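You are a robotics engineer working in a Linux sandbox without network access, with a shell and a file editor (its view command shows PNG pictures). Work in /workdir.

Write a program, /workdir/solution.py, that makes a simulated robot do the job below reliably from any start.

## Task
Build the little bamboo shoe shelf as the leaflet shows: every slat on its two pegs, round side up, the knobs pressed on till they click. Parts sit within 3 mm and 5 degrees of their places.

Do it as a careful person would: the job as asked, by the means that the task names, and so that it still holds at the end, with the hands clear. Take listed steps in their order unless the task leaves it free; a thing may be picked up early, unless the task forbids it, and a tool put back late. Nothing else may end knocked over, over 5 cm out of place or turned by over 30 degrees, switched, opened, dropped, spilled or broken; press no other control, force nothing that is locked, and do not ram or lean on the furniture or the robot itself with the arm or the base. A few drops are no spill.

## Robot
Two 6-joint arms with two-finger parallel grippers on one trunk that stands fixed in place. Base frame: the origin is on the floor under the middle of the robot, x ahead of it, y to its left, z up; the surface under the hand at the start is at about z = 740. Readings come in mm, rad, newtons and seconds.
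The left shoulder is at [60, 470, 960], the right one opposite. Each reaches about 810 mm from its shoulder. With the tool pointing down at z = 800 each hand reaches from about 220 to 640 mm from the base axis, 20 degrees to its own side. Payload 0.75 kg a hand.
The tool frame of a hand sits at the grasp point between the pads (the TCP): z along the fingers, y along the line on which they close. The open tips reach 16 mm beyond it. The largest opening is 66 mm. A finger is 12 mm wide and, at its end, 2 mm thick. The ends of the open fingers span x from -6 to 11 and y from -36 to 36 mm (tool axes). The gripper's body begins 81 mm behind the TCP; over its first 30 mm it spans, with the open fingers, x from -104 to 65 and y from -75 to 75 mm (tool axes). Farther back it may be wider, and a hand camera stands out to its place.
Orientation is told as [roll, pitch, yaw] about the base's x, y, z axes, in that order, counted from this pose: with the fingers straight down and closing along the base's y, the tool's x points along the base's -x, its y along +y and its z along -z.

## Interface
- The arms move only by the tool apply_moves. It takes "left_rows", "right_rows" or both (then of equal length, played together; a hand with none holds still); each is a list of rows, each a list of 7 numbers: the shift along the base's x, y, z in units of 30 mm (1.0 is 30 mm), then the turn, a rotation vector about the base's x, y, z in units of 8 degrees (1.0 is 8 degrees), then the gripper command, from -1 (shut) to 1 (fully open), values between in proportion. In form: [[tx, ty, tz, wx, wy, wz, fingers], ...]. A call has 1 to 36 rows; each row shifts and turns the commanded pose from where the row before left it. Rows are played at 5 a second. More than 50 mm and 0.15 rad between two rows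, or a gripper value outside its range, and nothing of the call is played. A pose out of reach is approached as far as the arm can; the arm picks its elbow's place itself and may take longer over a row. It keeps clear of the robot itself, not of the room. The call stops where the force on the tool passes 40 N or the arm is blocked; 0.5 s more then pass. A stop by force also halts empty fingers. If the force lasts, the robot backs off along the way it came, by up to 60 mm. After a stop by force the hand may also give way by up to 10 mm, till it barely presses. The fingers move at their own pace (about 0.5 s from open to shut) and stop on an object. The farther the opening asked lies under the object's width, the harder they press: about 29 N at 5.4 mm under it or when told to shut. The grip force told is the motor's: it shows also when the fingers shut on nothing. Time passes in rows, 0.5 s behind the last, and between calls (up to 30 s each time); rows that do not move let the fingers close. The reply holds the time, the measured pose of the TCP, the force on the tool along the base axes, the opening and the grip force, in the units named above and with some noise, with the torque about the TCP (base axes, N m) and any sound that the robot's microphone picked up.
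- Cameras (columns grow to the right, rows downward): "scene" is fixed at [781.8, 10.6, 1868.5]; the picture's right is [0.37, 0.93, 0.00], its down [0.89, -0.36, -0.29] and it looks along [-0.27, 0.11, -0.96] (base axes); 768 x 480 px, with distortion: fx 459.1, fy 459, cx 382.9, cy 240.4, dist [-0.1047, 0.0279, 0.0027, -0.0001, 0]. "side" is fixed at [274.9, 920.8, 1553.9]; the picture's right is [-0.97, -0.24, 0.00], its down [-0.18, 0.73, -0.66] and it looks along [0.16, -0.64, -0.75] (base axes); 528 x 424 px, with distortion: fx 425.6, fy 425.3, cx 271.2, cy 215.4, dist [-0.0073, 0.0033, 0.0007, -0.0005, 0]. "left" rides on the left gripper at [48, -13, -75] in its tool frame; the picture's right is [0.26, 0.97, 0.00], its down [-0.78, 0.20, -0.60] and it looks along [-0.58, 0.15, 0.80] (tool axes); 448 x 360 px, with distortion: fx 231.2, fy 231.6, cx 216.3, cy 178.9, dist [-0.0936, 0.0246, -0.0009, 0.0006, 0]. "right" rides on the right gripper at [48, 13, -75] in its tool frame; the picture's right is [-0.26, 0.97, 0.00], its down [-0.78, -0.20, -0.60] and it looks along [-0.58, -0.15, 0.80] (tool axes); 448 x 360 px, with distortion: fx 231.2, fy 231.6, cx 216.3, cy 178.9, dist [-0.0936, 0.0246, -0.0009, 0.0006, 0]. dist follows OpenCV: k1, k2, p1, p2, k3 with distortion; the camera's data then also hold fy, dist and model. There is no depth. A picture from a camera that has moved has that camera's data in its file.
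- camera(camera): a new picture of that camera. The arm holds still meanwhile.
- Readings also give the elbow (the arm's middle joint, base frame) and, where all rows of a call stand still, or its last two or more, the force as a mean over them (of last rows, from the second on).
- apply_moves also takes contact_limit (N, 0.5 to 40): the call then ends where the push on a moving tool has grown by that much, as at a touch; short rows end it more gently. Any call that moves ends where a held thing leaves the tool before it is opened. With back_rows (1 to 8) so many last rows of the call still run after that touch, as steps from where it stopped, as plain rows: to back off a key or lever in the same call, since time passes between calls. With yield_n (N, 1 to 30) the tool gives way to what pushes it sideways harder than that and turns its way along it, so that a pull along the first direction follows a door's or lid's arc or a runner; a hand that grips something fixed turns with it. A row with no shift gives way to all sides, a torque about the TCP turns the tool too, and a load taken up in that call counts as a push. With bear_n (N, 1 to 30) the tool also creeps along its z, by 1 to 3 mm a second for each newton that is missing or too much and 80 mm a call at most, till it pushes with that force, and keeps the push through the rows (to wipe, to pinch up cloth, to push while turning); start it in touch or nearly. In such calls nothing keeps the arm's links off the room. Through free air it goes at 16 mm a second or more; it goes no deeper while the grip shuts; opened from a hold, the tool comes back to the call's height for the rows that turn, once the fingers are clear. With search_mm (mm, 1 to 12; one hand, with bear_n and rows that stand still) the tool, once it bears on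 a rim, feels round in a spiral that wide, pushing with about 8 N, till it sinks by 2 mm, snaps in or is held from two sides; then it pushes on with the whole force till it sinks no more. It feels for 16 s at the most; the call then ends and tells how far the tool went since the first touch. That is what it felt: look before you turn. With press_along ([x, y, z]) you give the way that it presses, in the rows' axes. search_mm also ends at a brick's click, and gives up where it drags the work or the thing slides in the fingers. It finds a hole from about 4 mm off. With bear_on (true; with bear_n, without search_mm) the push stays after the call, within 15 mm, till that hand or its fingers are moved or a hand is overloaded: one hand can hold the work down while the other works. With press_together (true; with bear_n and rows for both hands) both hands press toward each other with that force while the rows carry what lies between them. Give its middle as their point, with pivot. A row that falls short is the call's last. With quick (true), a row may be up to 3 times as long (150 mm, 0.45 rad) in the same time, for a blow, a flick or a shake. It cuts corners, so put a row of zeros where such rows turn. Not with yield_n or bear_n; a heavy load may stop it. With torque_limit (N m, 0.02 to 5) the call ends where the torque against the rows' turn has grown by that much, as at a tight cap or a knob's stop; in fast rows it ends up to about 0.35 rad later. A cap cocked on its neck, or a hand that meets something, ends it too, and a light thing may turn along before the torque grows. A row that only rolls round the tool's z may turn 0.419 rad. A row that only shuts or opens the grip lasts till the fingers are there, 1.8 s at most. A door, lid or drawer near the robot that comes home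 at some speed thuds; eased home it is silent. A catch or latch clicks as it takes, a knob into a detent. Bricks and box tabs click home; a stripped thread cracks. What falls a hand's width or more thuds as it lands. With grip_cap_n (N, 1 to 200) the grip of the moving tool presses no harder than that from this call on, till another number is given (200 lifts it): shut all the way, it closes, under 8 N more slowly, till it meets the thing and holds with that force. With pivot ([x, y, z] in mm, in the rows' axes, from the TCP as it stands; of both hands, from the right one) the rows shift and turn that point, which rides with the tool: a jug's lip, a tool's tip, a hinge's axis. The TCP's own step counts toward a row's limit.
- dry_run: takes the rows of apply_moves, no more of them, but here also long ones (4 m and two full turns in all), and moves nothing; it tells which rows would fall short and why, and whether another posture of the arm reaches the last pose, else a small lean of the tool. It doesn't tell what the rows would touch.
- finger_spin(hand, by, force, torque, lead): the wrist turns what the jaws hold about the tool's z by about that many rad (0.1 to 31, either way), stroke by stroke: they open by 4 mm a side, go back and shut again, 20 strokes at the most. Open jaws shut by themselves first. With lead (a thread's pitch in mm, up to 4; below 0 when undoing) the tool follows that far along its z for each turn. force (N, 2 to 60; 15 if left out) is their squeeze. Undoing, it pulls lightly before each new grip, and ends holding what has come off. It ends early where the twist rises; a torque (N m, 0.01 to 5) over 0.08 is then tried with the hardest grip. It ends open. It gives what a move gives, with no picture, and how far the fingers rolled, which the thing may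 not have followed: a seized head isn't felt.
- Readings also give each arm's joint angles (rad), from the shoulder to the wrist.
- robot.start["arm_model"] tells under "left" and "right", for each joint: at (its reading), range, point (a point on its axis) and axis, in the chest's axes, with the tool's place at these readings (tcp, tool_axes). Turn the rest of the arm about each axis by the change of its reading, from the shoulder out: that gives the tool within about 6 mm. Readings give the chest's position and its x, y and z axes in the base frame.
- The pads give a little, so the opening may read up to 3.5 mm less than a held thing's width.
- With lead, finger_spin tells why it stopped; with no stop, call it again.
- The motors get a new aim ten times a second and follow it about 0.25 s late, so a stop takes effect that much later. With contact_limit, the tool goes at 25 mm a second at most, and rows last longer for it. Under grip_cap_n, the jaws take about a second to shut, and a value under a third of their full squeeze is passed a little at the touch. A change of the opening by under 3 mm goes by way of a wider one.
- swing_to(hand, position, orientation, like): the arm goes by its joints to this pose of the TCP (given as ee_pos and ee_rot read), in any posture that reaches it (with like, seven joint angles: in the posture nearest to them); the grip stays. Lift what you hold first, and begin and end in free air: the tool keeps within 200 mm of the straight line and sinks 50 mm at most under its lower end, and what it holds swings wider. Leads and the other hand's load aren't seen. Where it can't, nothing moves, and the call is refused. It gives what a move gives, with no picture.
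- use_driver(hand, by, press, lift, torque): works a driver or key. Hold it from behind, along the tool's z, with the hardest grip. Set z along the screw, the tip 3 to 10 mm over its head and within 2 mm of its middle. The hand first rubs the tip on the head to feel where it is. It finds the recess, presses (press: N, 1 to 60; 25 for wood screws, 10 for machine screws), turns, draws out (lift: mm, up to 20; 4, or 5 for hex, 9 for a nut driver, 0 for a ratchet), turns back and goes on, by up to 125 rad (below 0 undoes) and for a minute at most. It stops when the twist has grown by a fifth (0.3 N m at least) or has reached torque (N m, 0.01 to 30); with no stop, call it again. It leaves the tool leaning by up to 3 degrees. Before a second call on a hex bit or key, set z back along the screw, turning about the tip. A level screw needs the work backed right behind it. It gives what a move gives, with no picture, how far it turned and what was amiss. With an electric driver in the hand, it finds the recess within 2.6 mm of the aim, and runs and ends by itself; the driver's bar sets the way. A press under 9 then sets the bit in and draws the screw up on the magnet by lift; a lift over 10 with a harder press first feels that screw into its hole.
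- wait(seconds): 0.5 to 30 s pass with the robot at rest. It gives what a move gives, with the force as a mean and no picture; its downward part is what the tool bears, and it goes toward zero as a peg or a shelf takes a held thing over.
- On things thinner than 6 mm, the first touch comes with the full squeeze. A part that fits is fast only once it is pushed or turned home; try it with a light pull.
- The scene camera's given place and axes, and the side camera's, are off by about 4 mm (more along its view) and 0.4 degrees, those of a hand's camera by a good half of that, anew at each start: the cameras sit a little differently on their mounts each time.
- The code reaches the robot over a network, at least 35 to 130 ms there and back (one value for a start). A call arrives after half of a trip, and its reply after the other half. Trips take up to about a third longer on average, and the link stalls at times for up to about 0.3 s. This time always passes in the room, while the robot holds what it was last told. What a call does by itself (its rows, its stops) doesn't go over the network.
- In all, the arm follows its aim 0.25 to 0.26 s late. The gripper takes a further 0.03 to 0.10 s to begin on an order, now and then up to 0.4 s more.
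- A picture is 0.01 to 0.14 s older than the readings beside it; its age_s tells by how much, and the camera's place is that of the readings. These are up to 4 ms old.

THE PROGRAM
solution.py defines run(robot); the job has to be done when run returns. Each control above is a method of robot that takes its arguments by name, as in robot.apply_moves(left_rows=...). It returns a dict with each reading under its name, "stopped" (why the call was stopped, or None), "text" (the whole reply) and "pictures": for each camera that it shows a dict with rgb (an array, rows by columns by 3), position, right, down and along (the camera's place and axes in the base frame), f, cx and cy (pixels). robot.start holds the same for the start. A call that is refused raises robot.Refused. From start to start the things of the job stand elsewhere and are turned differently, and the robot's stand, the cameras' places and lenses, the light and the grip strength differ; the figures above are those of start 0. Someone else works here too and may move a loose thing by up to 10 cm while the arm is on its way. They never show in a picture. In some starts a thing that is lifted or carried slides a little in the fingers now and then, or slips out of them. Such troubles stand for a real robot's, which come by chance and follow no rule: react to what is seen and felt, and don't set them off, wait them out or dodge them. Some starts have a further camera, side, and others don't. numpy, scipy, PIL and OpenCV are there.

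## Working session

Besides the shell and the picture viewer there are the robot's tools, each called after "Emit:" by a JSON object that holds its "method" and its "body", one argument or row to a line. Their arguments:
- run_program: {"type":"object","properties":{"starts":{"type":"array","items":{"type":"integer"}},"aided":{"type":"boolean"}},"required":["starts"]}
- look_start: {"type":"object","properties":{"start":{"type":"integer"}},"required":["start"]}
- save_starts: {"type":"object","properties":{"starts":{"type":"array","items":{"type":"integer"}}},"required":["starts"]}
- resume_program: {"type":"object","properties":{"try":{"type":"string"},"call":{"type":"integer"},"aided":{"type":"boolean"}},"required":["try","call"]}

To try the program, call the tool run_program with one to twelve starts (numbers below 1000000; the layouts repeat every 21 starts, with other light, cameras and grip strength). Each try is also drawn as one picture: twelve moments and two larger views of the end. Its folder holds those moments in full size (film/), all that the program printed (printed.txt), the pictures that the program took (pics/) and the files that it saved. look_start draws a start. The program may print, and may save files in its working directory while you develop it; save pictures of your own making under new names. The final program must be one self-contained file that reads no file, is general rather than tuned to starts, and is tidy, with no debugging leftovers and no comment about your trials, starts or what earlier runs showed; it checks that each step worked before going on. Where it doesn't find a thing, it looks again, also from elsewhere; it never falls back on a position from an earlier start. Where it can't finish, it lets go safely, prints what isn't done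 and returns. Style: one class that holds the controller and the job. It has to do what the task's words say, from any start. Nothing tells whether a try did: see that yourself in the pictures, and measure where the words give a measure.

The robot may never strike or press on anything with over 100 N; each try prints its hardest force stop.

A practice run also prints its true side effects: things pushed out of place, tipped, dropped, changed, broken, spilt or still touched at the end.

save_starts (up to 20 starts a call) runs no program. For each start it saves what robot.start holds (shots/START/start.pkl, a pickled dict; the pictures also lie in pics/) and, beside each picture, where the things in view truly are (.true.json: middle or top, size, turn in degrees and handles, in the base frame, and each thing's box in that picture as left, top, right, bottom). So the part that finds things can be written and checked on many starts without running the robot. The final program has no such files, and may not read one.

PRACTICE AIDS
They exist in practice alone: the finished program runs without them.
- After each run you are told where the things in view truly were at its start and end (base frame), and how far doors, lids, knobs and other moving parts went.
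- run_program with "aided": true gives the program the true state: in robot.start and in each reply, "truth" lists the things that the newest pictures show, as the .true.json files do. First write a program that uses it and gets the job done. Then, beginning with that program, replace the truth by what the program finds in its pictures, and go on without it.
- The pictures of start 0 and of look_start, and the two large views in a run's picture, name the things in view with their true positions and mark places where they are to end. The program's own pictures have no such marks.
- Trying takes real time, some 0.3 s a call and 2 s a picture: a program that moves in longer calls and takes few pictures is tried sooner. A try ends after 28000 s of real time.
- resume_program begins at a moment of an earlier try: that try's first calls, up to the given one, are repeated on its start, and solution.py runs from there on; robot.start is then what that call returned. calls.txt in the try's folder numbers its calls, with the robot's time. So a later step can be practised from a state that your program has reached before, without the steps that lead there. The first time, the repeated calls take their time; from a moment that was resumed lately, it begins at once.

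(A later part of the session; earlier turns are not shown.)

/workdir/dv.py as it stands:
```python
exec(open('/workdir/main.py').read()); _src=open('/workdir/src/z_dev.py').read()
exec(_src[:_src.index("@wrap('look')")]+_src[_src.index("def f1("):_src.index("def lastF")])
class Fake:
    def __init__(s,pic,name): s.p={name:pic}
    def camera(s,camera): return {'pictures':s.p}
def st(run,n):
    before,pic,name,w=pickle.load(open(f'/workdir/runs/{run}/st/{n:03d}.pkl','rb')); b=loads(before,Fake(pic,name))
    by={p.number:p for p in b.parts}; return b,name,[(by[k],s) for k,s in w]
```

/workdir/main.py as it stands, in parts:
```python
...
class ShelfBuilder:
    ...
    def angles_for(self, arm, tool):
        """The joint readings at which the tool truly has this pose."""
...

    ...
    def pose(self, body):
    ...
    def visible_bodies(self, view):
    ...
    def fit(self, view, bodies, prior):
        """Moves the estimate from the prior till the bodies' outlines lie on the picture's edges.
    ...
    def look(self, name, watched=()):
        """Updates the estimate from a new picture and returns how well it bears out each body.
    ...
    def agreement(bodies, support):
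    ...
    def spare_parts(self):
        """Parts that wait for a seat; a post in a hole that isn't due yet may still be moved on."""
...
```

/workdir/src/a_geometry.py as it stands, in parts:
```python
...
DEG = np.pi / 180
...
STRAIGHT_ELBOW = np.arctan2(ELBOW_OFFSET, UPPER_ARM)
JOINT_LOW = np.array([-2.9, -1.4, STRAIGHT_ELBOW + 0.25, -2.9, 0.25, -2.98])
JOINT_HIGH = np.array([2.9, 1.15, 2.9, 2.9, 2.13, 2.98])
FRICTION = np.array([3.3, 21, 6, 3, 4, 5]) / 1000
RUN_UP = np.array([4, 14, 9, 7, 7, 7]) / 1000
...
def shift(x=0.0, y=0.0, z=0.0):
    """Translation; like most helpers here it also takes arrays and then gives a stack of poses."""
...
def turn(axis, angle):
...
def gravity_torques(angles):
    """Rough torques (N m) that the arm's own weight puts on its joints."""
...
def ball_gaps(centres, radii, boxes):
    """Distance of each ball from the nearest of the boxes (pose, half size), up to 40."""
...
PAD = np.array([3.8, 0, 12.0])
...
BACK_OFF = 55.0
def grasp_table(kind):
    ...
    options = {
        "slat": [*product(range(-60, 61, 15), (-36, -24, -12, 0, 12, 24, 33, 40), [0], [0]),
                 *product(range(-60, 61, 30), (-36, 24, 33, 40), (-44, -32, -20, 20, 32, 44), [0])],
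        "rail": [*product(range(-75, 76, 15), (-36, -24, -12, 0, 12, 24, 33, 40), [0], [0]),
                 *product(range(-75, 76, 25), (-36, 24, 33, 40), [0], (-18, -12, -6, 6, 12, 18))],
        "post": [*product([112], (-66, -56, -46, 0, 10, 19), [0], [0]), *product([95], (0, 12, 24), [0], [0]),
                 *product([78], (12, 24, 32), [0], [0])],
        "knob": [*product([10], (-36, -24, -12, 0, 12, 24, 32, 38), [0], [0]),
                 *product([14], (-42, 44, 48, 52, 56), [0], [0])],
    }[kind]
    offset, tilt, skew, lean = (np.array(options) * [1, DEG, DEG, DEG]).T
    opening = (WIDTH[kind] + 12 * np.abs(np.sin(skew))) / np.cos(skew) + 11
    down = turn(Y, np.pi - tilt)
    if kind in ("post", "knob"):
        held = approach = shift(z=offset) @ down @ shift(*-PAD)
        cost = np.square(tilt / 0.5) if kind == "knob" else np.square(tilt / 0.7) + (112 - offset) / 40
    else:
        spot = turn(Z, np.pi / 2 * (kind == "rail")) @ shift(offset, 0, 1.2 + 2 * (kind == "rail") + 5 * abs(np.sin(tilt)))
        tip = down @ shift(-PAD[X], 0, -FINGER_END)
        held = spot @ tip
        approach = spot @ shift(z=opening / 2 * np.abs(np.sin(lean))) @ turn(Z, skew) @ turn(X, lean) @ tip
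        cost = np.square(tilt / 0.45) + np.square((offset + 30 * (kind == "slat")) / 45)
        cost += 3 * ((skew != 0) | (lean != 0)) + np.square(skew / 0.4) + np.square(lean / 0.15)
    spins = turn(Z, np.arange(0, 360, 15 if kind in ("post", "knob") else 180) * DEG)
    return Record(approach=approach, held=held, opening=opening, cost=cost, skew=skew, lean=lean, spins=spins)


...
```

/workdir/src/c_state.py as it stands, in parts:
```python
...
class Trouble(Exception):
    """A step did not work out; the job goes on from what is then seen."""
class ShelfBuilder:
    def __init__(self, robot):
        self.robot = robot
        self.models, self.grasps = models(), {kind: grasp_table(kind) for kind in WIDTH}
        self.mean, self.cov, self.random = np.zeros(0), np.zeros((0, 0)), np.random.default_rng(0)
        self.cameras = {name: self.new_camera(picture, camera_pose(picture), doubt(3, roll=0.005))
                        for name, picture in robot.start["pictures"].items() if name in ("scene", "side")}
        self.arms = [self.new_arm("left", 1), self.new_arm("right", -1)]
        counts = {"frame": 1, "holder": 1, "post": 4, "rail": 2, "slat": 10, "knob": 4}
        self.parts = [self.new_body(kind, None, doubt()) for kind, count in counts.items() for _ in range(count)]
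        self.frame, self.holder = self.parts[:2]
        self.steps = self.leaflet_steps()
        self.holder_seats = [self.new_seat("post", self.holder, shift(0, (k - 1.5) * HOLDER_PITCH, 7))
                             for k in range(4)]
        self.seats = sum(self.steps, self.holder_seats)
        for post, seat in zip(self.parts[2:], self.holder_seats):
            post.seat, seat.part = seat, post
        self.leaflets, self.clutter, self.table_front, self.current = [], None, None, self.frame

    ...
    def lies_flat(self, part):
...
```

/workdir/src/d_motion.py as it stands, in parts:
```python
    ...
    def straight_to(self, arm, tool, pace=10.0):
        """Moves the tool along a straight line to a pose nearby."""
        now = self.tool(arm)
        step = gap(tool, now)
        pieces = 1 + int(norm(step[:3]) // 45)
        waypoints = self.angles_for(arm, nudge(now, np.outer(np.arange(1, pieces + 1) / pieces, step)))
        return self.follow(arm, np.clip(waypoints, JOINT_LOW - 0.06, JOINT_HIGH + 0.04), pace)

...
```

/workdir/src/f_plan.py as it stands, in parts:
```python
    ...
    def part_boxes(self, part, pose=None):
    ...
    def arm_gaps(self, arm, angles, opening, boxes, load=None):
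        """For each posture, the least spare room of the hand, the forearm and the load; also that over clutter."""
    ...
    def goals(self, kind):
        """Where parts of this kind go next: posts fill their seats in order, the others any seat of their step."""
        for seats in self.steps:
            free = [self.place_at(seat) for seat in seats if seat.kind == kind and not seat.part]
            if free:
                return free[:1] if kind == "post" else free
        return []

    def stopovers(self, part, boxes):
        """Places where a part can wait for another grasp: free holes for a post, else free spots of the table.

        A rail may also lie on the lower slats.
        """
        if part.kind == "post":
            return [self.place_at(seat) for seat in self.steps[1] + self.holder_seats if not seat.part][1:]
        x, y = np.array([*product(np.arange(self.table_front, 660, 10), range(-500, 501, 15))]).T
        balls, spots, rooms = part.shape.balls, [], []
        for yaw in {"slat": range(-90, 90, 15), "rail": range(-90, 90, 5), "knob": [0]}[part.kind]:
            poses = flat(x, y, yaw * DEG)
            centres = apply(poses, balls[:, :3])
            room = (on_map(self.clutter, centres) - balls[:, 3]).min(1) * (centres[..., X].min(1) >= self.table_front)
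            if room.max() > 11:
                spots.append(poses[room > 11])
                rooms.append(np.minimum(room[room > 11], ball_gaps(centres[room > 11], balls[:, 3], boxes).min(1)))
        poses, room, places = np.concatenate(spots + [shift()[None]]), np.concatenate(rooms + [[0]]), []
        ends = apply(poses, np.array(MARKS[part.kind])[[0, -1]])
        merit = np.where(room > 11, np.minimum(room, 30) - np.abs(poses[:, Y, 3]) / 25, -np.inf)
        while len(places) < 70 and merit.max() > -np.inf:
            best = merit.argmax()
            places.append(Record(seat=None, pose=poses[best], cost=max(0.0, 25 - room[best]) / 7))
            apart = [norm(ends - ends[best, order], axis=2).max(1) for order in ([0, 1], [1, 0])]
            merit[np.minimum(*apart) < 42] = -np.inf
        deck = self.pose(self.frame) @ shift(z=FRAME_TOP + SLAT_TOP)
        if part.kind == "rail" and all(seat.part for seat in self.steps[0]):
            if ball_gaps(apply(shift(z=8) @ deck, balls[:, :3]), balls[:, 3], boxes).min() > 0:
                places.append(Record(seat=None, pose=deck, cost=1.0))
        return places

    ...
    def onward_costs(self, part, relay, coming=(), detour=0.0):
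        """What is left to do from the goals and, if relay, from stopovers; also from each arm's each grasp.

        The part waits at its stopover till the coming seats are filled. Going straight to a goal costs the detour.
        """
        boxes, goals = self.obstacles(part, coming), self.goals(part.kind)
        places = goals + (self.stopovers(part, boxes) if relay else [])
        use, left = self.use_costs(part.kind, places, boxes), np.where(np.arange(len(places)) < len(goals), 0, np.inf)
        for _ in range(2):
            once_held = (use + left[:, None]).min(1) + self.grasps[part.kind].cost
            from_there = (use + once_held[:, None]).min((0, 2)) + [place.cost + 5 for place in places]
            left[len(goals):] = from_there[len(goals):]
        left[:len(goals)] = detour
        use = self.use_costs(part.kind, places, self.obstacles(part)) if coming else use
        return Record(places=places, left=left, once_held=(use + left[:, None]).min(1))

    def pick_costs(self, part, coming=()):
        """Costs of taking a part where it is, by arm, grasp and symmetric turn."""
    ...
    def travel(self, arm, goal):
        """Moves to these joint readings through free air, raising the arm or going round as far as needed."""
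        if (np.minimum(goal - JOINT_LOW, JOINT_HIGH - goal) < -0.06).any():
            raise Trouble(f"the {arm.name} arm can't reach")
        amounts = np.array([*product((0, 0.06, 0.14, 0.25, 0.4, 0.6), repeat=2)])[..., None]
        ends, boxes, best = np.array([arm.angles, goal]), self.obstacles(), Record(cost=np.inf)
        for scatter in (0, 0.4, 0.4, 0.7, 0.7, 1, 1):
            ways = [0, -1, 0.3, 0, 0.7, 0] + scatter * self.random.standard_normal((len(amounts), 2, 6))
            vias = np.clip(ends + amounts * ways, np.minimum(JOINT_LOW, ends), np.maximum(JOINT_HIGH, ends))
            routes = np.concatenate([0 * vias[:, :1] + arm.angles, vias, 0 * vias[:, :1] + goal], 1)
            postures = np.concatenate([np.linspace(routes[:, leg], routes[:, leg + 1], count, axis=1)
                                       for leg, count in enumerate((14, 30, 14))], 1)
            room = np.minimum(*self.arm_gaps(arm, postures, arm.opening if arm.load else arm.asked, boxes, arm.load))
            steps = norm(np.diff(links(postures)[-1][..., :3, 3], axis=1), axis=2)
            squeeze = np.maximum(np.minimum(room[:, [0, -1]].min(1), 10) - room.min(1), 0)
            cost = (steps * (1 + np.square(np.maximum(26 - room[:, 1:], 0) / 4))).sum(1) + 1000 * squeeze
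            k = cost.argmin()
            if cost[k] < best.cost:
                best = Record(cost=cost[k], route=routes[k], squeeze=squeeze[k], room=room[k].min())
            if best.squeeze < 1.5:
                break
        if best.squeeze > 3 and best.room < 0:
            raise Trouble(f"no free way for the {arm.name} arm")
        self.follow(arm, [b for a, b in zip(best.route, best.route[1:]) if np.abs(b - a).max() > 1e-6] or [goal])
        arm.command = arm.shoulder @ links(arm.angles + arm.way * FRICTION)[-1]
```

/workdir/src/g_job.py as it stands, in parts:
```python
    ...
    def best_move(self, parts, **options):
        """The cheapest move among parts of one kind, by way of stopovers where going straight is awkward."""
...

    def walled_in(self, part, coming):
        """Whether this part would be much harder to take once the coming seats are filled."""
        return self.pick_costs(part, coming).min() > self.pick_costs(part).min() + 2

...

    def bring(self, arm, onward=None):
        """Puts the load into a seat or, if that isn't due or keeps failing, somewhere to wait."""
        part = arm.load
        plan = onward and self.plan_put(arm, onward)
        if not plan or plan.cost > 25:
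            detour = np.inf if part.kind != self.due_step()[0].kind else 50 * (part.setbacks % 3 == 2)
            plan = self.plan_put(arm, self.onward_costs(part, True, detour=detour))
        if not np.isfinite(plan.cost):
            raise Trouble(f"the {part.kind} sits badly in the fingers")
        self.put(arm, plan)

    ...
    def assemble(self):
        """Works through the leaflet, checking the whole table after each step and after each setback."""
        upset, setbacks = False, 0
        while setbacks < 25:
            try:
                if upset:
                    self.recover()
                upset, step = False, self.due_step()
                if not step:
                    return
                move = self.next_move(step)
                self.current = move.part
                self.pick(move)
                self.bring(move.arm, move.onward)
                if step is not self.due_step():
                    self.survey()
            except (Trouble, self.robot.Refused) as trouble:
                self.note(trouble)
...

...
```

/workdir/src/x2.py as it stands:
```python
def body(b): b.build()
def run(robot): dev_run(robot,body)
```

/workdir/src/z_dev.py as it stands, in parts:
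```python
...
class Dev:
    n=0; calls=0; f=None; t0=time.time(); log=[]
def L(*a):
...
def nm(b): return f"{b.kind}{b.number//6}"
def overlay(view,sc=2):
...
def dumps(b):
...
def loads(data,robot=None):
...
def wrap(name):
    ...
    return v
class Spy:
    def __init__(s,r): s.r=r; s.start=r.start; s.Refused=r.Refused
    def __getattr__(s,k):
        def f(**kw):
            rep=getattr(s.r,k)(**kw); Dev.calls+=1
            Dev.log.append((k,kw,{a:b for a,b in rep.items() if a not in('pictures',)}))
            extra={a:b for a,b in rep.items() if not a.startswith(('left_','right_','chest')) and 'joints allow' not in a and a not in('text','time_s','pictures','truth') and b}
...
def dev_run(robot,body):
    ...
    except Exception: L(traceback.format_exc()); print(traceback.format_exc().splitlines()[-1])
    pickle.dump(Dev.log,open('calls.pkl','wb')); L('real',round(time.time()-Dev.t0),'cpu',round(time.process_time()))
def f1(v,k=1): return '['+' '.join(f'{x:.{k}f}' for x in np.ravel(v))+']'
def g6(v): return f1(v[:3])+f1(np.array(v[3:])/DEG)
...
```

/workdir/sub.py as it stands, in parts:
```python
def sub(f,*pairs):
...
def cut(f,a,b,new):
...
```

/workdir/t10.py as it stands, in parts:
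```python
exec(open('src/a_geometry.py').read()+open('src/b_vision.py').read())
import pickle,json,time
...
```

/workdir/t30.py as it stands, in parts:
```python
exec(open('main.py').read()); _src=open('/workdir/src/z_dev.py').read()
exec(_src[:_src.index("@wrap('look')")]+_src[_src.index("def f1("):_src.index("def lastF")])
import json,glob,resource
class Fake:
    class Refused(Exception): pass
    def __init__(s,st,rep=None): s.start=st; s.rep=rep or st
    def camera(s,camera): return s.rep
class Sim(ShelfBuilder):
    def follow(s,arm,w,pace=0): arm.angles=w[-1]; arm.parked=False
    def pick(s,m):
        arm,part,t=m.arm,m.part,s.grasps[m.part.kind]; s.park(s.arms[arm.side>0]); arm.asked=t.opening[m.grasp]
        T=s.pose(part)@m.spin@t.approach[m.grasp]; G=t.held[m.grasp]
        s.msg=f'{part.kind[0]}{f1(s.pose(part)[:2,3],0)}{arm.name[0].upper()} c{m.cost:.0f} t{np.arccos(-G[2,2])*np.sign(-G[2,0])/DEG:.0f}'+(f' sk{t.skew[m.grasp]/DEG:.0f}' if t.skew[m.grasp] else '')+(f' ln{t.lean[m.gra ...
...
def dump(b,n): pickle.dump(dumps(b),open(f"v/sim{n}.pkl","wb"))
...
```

```bash
cd /workdir; cat > t36.py <<'E'
exec(open('dv.py').read())
for n,k in ((10,43),(12,41),(12,42),(18,44),(13,41)):
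  b=loads(pickle.load(open(f'v/sim{n}.pkl','rb'))); p=[p for p in b.parts if p.number//6==k][0]; t=b.grasps['knob']; print(n,k,f1(b.pose(p)[:2,3],0),'frame',f1(b.pose(b.frame)[:2,3],0))
  for arm in b.arms:
    rows=[]
    for h,tilt,az in product((14,),range(40,80,3),range(-90,91,5)):
        T=b.pose(p)@shift(z=h); T[:3,:3]=np.eye(3); T=T@turn(Z,az*DEG)@turn(Y,np.pi-tilt*DEG)@shift(*-PAD)
        Q=b.angles_for(arm,np.array([T,T@shift(z=-BACK_OFF),shift(z=40)@T])); sp=np.minimum(Q-JOINT_LOW,JOINT_HIGH-Q)
        if sp.min()>-0.12:
            g=lambda boxes:b.arm_gaps(arm,Q,33.5,boxes)[0].min()
            rows.append((tilt,az,sp.min(),sp.min(0).argmin(),g([]),g(b.leaflets),g(b.part_boxes(b.frame)+sum([b.part_boxes(s.part) for s in b.steps[0]],[])),g(sum([b.part_boxes(o) for o in b.spare_parts() if o is not p],[]))))
    if rows:
        R=np.array(rows); sc=np.minimum(R[:,2]*50,R[:,4:7].min(1)); print(' ',arm.name); print(R[np.argsort(-sc)[:4]])
E
python3 t36.py; python3 -c "
import pickle; st=pickle.load(open('shots/0/start.pkl','rb')); print(st['arm_model']['left']['range'])"
```

```text
10 43 [682 90] frame [450 145]
  left
[[ 55.   -45.    -0.03   1.     2.61   2.61   2.61  -7.15]
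 [ 52.   -20.    -0.03   1.     8.1    8.1   -1.52  -4.93]
 [ 49.   -40.    -0.03   1.    10.53  10.53  10.53  -2.77]
 [ 52.   -45.    -0.04   1.     8.1    8.1    8.1   -4.93]]
12 41 [713 124] frame [490 142]
  left
[[ 52.   -20.    -0.07   1.     8.1    8.1   -2.23 -11.84]
 [ 55.   -40.    -0.07   1.     2.61   2.61  -2.62 -25.27]
 [ 52.   -35.    -0.08   4.     8.1    8.1   -0.14 -20.25]
 [ 49.   -30.    -0.08   1.    10.53  10.53   6.2  -14.32]]
12 42 [684 -88] frame [490 142]
  right
[[ 55.    20.    -0.03   1.     2.61   2.61   2.61 -22.81]
 [ 55.    45.    -0.04   1.     2.61   2.61   2.61   1.86]
 [ 52.    20.    -0.04   1.     8.1    8.1    8.1  -19.72]
 [ 49.    25.    -0.04   1.    10.53  10.53  10.53 -14.46]]
18 44 [620 68] frame [439 134]
  left
[[ 43.   -55.     0.08   1.    10.58   7.73   4.22  -4.85]
 [ 49.   -60.     0.07   1.    10.53   6.95   8.28  -6.86]
 [ 46.   -60.     0.06   1.    10.55   7.09  10.    -6.08]
 [ 40.   -55.     0.06   1.    10.62   7.59   6.65  -3.43]]
13 41 [711 -164] frame [496 132]
  right
[[55.   40.    0.01  1.    2.61  2.61  2.61  0.66]
 [55.   10.    0.01  1.    2.61  2.61  2.61 -2.93]
 [52.   40.    0.01  1.    8.1   8.1   8.1   2.38]
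 [52.   10.    0.    1.    8.1   8.1   8.1  -0.61]]
[[-3.05433, 3.05433], [-1.81514, 1.22173], [0.0, 0.0], [0.03491, 3.10669], [-3.05433, 3.05433], [-1.8326, 2.19911], [-3.05433, 3.05433]]
```

```bash
cd /workdir; ls runs/007_start0/st | tail -2; cat > t37.py <<'E'
exec(open('dv.py').read())
for n in range(11):
  import glob
  b=st(f'007_start{n}',int(sorted(glob.glob(f'runs/007_start{n}/st/*'))[-1][-7:-4]))[0]; out=''
  for a,xy in ((0,(682,90)),(0,(713,124)),(1,(684,-88))):
    arm=b.arms[a]; tilt,az=np.array([*product(range(44,57,2),range(-90,91,3))]).T
    T=shift(*xy,754)@turn(Z,az*DEG)@turn(Y,np.pi-tilt*DEG)@shift(*-PAD); Q=b.angles_for(arm,T)
    for lim in (.25,.12):
        ok=(Q[:,4]>lim)&(Q[:,2]>.4); out+=f' {np.where(ok,Q[:,1],9).min():.3f}'
    out+=' |'
  print(n,out,f1(b.mean[b.arms[0].offset],3),f1(b.mean[b.arms[0].flex],4))
E
python3 t37.py; python3 - <<'E'
import pickle
log=pickle.load(open('/workdir/runs/013_start3/calls.pkl','rb'))
print(log[30][2]['text'])
E
```

```text
time_s: 110.6
left_ee_pos: [317.6, 229.2, 759.2]
left_ee_rot: [0.021, 0.032, 0.075]
left_ft_force: [-5.3, 5.0, 3.8]
left_mean force: [-4.57, 4.93, 4.03]
left_torque: [0.03, 0.05, 0.04]
left_opening: 21.8
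left_finger_force: 33.4
left_joint angles: [0.747, 0.456, 0.0, 2.065, 0.014, 0.658, 0.808]
left_elbow: [197.0, 347.8, 1204.7]
right_ee_pos: [115.9, -725.6, 1109.2]
right_ee_rot: [-0.019, -0.014, -1.347]
right_ft_force: [1.1, -3.9, -0.2]
right_mean force: [0.75, -3.68, 0.21]
right_torque: [-0.05, -0.04, 0.0]
right_opening: 66.2
right_finger_force: 0.0
right_joint angles: [-1.34, -0.319, 0.0, 1.738, -0.021, 1.71, 0.005]
right_elbow: [53.5, -432.0, 1263.3]
left joints allow a turn about the tool's z of: [3.84, -2.269]
chest position: [0.1, 0.1, 960.0]
chest axes: [[1.0, 0.0, 0.0], [0.0, 1.0, 0.0], [0.0, 0.0, 1.0]]ls: cannot access 'runs/007_start0/st': No such file or directory
Traceback (most recent call last):
  File "/workdir/t37.py", line 4, in <module>
    b=st(f'007_start{n}',int(sorted(glob.glob(f'runs/007_start{n}/st/*'))[-1][-7:-4]))[0]; out=''
                             ~~~~~~~~~~~~~~~~~~~~~~~~~~~~~~~~~~~~~~~~~~~~^^^^
IndexError: list index out of range
```

```bash
cd /workdir; ls runs/007_start0 runs/013_start8; cat > t37.py <<'E'
exec(open('dv.py').read())
for f in ('013_start3/b0184.pkl','014_start3/b0310.pkl','013_start8/b0024.pkl'):
  b=loads(pickle.load(open('runs/'+f,'rb'))); out=''
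  for a,xy in ((0,(682,90)),(0,(713,124)),(1,(684,-88))):
    arm=b.arms[a]; tilt,az=np.array([*product(range(44,57,2),range(-90,91,3))]).T
    T=shift(*xy,754)@turn(Z,az*DEG)@turn(Y,np.pi-tilt*DEG)@shift(*-PAD); Q=b.angles_for(arm,T)
    for lim in (.25,.12):
        ok=(Q[:,4]>lim)&(Q[:,2]>.4); out+=f' {np.where(ok,Q[:,1],9).min():.3f}'
    out+=' |'
  print(f,out)
  for arm in b.arms: print('   ',f1(b.mean[arm.offset],3),f1(b.mean[arm.flex],4),f1(gravity_torques(np.array([0,1.2,.8,0,.3,0]))))
E
python3 t37.py
```

```text
runs/007_start0:
calls.pkl
calls.txt
dev.txt
film
film.png
ov
pics
printed.txt
scene.pkl
solution.py
state.pkl

runs/013_start8:
b0024.pkl
b0047.pkl
calls.pkl
calls.txt
dev.txt
film
film.png
ov
pics
printed.txt
scene.pkl
solution.py
st
013_start3/b0184.pkl  1.186 1.174 | 1.231 1.220 | 1.179 1.167 |
    [0.003 -0.006 0.012 0.005 -0.040 -0.008] [0.0000 0.0002 -0.0002 -0.0033 -0.0029 0.0000] [0.0 11.6 4.6 0.0 0.5 0.0]
    [-0.014 -0.004 -0.001 0.047 -0.038 0.045] [0.0000 0.0002 -0.0002 -0.0019 -0.0017 0.0000] [0.0 11.6 4.6 0.0 0.5 0.0]
014_start3/b0310.pkl  1.186 1.171 | 1.227 1.217 | 1.179 1.167 |
    [0.000 -0.005 0.013 0.004 -0.038 -0.011] [0.0000 0.0002 -0.0002 0.0028 -0.0020 0.0000] [0.0 11.6 4.6 0.0 0.5 0.0]
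    [-0.013 -0.004 -0.001 0.047 -0.037 0.046] [0.0000 0.0002 -0.0005 -0.0002 -0.0013 0.0000] [0.0 11.6 4.6 0.0 0.5 0.0]
013_start8/b0024.pkl  1.216 1.196 | 1.259 1.238 | 1.173 1.160 |
    [0.029 -0.031 0.017 -0.052 0.029 0.008] [0.0000 0.0015 -0.0005 -0.0175 0.0058 0.0000] [0.0 11.6 4.6 0.0 0.5 0.0]
    [0.036 0.005 0.016 -0.044 -0.033 -0.034] [0.0000 0.0003 -0.0046 0.0042 -0.0134 0.0000] [0.0 11.6 4.6 0.0 0.5 0.0]
```

```bash
cd /workdir; cat > e.py <<'E'
from sub import *
sub('a_geometry.py','JOINT_HIGH = np.array([2.9, 1.15, 2.9, 2.9, 2.13, 2.98])\n','JOINT_HIGH = np.array([2.9, 1.19, 2.9, 2.9, 2.13, 2.98])\nJOINT_SLACK = np.array([0.06, 0.01, 0.06, 0.06, 0.05, 0.05])\n','STRAIGHT_ELBOW + 0.25, -2.9, 0.25,','STRAIGHT_ELBOW + 0.25, -2.9, 0.22,',
'*product([14], (-42, 44, 48, 52, 56), [0], [0])','*product([15], (-42, 44, 48, 52, 56), [0], [0])',
'np.arange(0, 360, 15 if kind in ("post", "knob") else 180)','np.arange(0, 360, {"post": 15, "knob": 7.5}.get(kind, 180))')
sub('d_motion.py','JOINT_LOW - 0.06, JOINT_HIGH + 0.04','JOINT_LOW - JOINT_SLACK, JOINT_HIGH + JOINT_SLACK')
sub('f_plan.py','JOINT_HIGH - goal) < -0.06','JOINT_HIGH - goal) < -JOINT_SLACK',
'''                rooms.append(np.minimum(room[room > 11], ball_gaps(centres[room > 11], balls[:, 3], boxes).min(1)))''',
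'''                gaps = ball_gaps(centres[room > 11], balls[:, 3], boxes + self.keep_clear)
                rooms.append(np.minimum(room[room > 11], gaps.min(1)))''')
sub('c_state.py','self.leaflets, self.clutter, self.table_front, self.current = [], None, None, self.frame','self.leaflets, self.keep_clear, self.clutter, self.table_front = [], [], None, None\n        self.current = self.frame')
cut('g_job.py','    def walled_in','    def bring','''    def built_before(self, kind):
        """The seats, still free, whose parts will stand in the way when the last part of this kind is taken."""
        steps = self.steps[1:{"post": 1, "rail": 2, "knob": 3, "slat": 4}[kind]]
        return [seat for seats in steps for seat in seats if not seat.part]

    def walled_in(self, part, coming):
        """Whether this part would be much harder to take, or not at all, once the coming seats are filled."""
        return bool(coming) and not self.pick_costs(part, coming).min() < self.pick_costs(part).min() + 2

    def move_aside(self, part):
        return self.best_move([part], coming=self.built_before(part.kind), detour=np.inf)

    def clear_way(self, part):
        """A move that takes away a loose part which keeps the hands from this one."""
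        for other in self.spare_parts():
            if other is not part and not other.seat and norm(self.pose(other)[:2, 3] - self.pose(part)[:2, 3]) < 300:
                other.lost = True
                helps = np.isfinite(self.pick_costs(part).min())
                other.lost = False
                if helps:
                    self.keep_clear.append((self.pose(part), np.array([120, 120, 10])))
                    move = self.move_aside(other)
                    if move:
                        return move
        return None

    def next_move(self, step):
        """Strays go first, then parts that the shelf would wall in; before the posts, those are moved aside."""
        spare = sorted(self.spare_parts(), key=lambda part: part.setbacks)
        due = [part for part in spare if part.kind == step[0].kind]
        move = self.best_move([part for part in due if not part.seat and not self.lies_flat(part)])
        if not move and step is not self.steps[1]:
            move = self.best_move([part for part in due if self.walled_in(part, self.built_before("slat"))])
        if step is self.steps[1] and not any(seat.part for seat in step):
            for part in spare:
                if not move and self.walled_in(part, self.built_before(part.kind)):
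                    move = self.move_aside(part) if np.isfinite(self.pick_costs(part).min()) else self.clear_way(part)
        move = move or self.best_move(due) or next(filter(None, map(self.clear_way, due)), None)
        if not move:
            raise Trouble(f"no {step[0].kind} can be brought to its place")
        return move

''')
E
python3 e.py; ./mk.sh x2.py; export OMP_NUM_THREADS=1; (python3 t30.py 0 1 10 2 4 6 8 > /tmp/a.txt 2>&1 &  python3 t30.py 12 13 16 18 19 9 > /tmp/b.txt 2>&1; wait); cat /tmp/a.txt /tmp/b.txt
```

```text
0 frame [425 131] lost []
   6 k[576 33]L c8 t44 e0.9>T[420 340 0] e2.3
   16 k[631 -80]R c8 t-36 e0.9>T[250 145 0] e1.2
   20 s[659 -222]R c12 t33 sk32 e1.0>T[250 145 -90] e1.3
   22 s[400 -115]R c5 t0 e1.3>T[250 -65 -90] e1.8
   24 s[461 -290]R c5 t0 e1.8>T[250 -65 -90] e1.8
   moves 25 time 58 MB 147
1 frame [481 136] lost []
   6 r[648 125]L c14 t33 ln12 e0.9>T[412 445 45] e2.5
   15 k[625 -112]R c7 t32 e1.0>T[302 -5 0] e1.7
   17 k[676 -136]R c9 t44 e0.9>T[302 -5 0] e1.8
   21 s[410 -150]R c5 t0 e1.7>T[302 -5 -90] e1.4
   23 s[551 -185]R c5 t12 e1.0>T[302 -5 -90] e1.6
   25 s[669 -278]R c13 t-36 sk-32 e0.9>T[302 100 -90] e1.2
   moves 26 time 64 MB 160
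10 frame [450 145] lost []
   6 r[632 143]L c12 t24 ln12 e0.8>T[415 415 -50] e1.7
   7 k[682 90]L c12 t52 e0.8>T[385 475 0] e1.8
   17 k[707 -230]R c8 t-36 e0.9>T[315 -35 0] e1.8
   20 s[521 -69]R c7 t12 e1.1>T[385 -65 -15] e1.5
   22 s[426 -163]R c6 t0 e1.7>T[385 -65 -15] e1.2
   24 s[432 -223]R c6 t0 e1.8>T[385 -65 -15] e1.2
   26 s[392 -288]R c6 t0 e2.1>T[385 -65 -15] e1.2
   moves 27 time 72 MB 160
2 frame [416 32] lost []
   6 r[549 45]L c9 t33 e0.9>T[416 32 0] e1.6
   12 r[264 29]L c11 t-36 ln-6 e2.3>f[68 0] e1.4
   16 k[496 -457]R c5 t0 e1.7>T[254 -5 0] e1.4
   moves 22 time 43 MB 160
4 frame [488 130] lost []
   6 r[638 135]L c13 t24 ln12 e0.9>T[382 460 -35] e1.8
   15 k[563 -99]R c6 t-24 e1.1>T[312 -5 0] e1.7
   17 k[614 -166]R c6 t-24 e1.1>T[312 -5 0] e1.7
   21 s[421 -274]R c5 t0 e1.9>T[302 -50 -90] e1.4
   23 s[502 -222]R c5 t0 e1.5>T[302 -50 -90] e1.4
   25 s[423 -173]R c6 t12 e1.8>T[312 -5 -90] e1.6
   moves 26 time 66 MB 161
6 frame [451 87] lost []
   6 r[591 86]L c13 t24 ln12 e0.9>T[451 87 -1] e1.5
   12 r[314 105]L c11 t24 ln-12 e1.0>f[68 0] e1.2
   15 k[514 -247]R c5 t0 e1.3>T[248 -95 0] e1.8
   17 k[532 -132]R c5 t-12 e1.2>T[318 -5 0] e1.2
   23 s[667 -325]R c12 t-36 sk32 e1.0>T[298 -65 -60] e1.2
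   moves 24 time 48 MB 164
8 frame [421 87] lost []
   14 k[504 -228]R c8 t56 e2.0>f[-68 145] e0.7
   15 k[454 -191]R c5 t0 e1.5>T[246 -5 0] e1.4
   21 s[495 -339]R c5 t0 e1.7>T[246 -5 -90] e1.5
   moves 22 time 39 MB 164
12 frame [490 142] lost []
   11 r[627 138]L c9 t24 ln12 e0.8>f[68 0] e0.9
   14 k[684 -88]R c13 t56 e0.9>T[334 40 0] e1.7
   TROUBLE no knob can be brought to its place k[334 40]L c0 t0 e1.3
   moves 15 time 58 MB 145
13 frame [496 132] lost []
   6 r[655 130]L c16 t33 ln12 e0.8>T[496 132 -0] e1.6
   15 k[711 -164]R c10 t-42 e0.8>T[315 -5 0] e1.8
   17 k[606 -125]R c6 t-24 e1.0>T[315 -5 0] e1.5
   22 s[540 -209]R c5 t0 e1.2>T[315 -5 -90] e1.4
   24 s[403 -284]R c5 t0 e2.0>T[315 -5 -90] e1.4
   moves 25 time 62 MB 154
16 frame [442 125] lost []
   14 k[692 -195]R c13 t-36 e0.9>T[300 -200 0] e1.5
   16 k[523 -207]R c10 t0 e1.2>T[300 -200 0] e2.1
   21 s[605 -135]R c8 t12 e0.8>T[350 -110 -30] e1.5
   23 s[329 -268]R c7 t0 e2.0>T[350 -110 -30] e1.5
   moves 24 time 53 MB 157
18 frame [439 134] lost []
   6 r[581 133]L c8 t-24 e0.9>T[439 134 -0] e1.7
   7 k[620 68]L c8 t38 e0.9>T[250 340 0] e2.4
   13 r[288 134]L c11 t24 ln-12 e1.3>f[68 0] e1.4
   17 k[663 -181]R c7 t32 e1.0>T[250 -65 0] e2.0
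   23 s[472 -299]R c6 t0 e1.8>T[300 -140 -60] e1.8
   moves 24 time 66 MB 162
19 frame [451 37] lost []
   6 r[584 21]L c15 t33 ln6 e0.8>T[451 37 -2] e1.5
   7 k[630 -95]R c8 t32 e0.8>T[247 -20 0] e1.8
   17 k[592 -450]R c5 t0 e1.2>T[247 -20 0] e1.5
   moves 23 time 56 MB 162
9 frame [425 188] lost []
   14 k[508 -195]R c5 t0 e1.2>T[248 -5 0] e1.4
   16 k[543 -262]R c5 t0 e1.2>T[248 -5 0] e1.4
   20 s[717 490]L c9 t-36 sk-32 e0.8>f[0 -100] e1.5
   21 s[339 -191]R c5 t0 e2.0>T[248 -5 -90] e1.5
   23 s[367 -252]R c5 t0 e2.1>T[248 -5 -90] e1.5
   moves 24 time 47 MB 166
```

```bash
cd /workdir; cat > e.py <<'E'
from sub import *
sub('f_plan.py','''                return free[:1] if kind == "post" else free
''','''                if kind == "rail":
                    free[-1].cost = 6.0 * (len(free) > 1)
                return free[:1] if kind == "post" else free
''','posts fill their seats in order, the others any seat of their step.','posts fill their seats in order, the far rail is best laid first.',
'left[:len(goals)] = detour','left[:len(goals)] = [goal.cost + detour for goal in goals]')
cut('z_dev.py',"@wrap('look')","class Spy",'''@wrap('look')
def _(old,self,name,watched=()):
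    before=dumps(self); t=time.process_time(); v=old(self,name,watched); Dev.n+=1
    bodies=self.visible_bodies(v); S=v.support
    if not getattr(Dev,'off',0):
        os.makedirs('st',exist_ok=True); pic=dict(v.picture); pic['rgb']=cv2.imencode('.png',pic['rgb'])[1]
        pickle.dump((before,pic,name,[(w.number,s) for w,s in watched]),open(f'st/{Dev.n:03d}.pkl','wb'))
    L(f'  look#{Dev.n} c{Dev.calls} {name} agree {self.agreement([b for b in bodies if not b.arm],S):.2f} n{len(S)}',' '.join(f'{nm(b)}:{S[b.number].share:.2f}/{S[b.number].worst:.2f}/{S[b.number].points}' for b in bodies if b.number in S and (S[b.number].share<.55 or any(b is w for w,_ in watched))),f'{time.process_time()-t:.1f}s')
    return v
class Late(Exception): pass
''')
sub('z_dev.py','''            rep=getattr(s.r,k)(**kw); Dev.calls+=1
''','''            if time.time()-Dev.t0>Dev.limit: raise Late
            rep=getattr(s.r,k)(**kw); Dev.calls+=1
''','n=0; calls=0;','limit=4800; n=0; calls=0;',
'''    pickle.dump(Dev.log,open('calls.pkl','wb')); L('real',round(time.time()-Dev.t0),'cpu',round(time.process_time()))
def f1''','''    finish(b)
def finish(b):
    pickle.dump(dumps(b),open('end.pkl','wb')); print('seated',[sum(bool(s.part) for s in st) for st in b.steps],'calls',Dev.calls)
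    pickle.dump(Dev.log,open('calls.pkl','wb')); L('real',round(time.time()-Dev.t0),'cpu',round(time.process_time()),'seated',[sum(bool(s.part) for s in st) for st in b.steps])
def f1''','''    pickle.dump(Dev.log,open('calls.pkl','wb')); L('real',round(time.time()-Dev.t0),'cpu',round(time.process_time()))
''','''    finish(b)
''')
sub('g_job.py','setbacks < 25','setbacks < 9')
E
python3 e.py; ./mk.sh x2.py; sed -i "s/; b=loads(before,Fake(pic,name))/\n    if pic['rgb'].ndim<3: pic['rgb']=cv2.imdecode(pic['rgb'],1)\n    b=loads(before,Fake(pic,name))/" dv.py
cat > ov.py <<'E'
exec(open('/workdir/dv.py').read())
run,cols,sc=sys.argv[1],int(sys.argv[2]),float(sys.argv[3]); ims=[]
for n in sys.argv[4:]:
    r=run
    if ':' in n: r,n=n.split(':')
    raw=n.endswith('r'); k=int(n.rstrip('r')); b,name,w=st(r,k); v=b.look(name,w)
    if raw: v=Record(picture=v.picture,camera=v.camera)
    elif b.visible_bodies(v): m=b.mean; b.fit(v,b.visible_bodies(v),m)
    im=np.ascontiguousarray(overlay(v)); im=cv2.resize(im,(int(896*sc),int(720*sc)) if cols>1 else None,fx=sc,fy=sc,interpolation=cv2.INTER_AREA); cv2.putText(im,r[-7:]+':'+n,(4,16),0,.6,(0,255,255),2); ims.append(im)
while len(ims)%cols: ims.append(ims[0]*0)
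cv2.imwrite('/workdir/v/a.png',np.vstack([np.hstack(ims[i:i+cols]) for i in range(0,len(ims),cols)]))
E
python3 ov.py 014_start3 2 .5 503 505 && df -h /workdir | tail -1; ls -la runs/013_start3/st | head -5; export OMP_NUM_THREADS=1; python3 t30.py 2 6
```

```text
/dev/vda        252G  2.5G   79G   3% /
total 168248
drwxr-xr-x 2 agent agent    4096 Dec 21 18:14 .
drwxr-xr-x 6 agent agent    4096 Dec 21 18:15 ..
-rw-r--r-- 1 agent agent 1678660 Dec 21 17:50 001.pkl
-rw-r--r-- 1 agent agent 1739739 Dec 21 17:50 002.pkl
2 frame [416 32] lost []
   6 r[549 45]L c9 t33 e0.9>T[416 32 0] e1.6
   16 k[496 -457]R c5 t0 e1.7>T[254 -5 0] e1.4
   moves 22 time 36 MB 149
6 frame [451 87] lost []
   6 r[591 86]L c13 t24 ln12 e0.9>T[451 87 -1] e1.5
   15 k[514 -247]R c5 t0 e1.3>T[248 -95 0] e1.8
   17 k[532 -132]R c5 t-12 e1.2>T[318 -5 0] e1.2
   23 s[667 -325]R c12 t-36 sk32 e1.0>T[298 -65 -60] e1.2
   moves 24 time 44 MB 153
```

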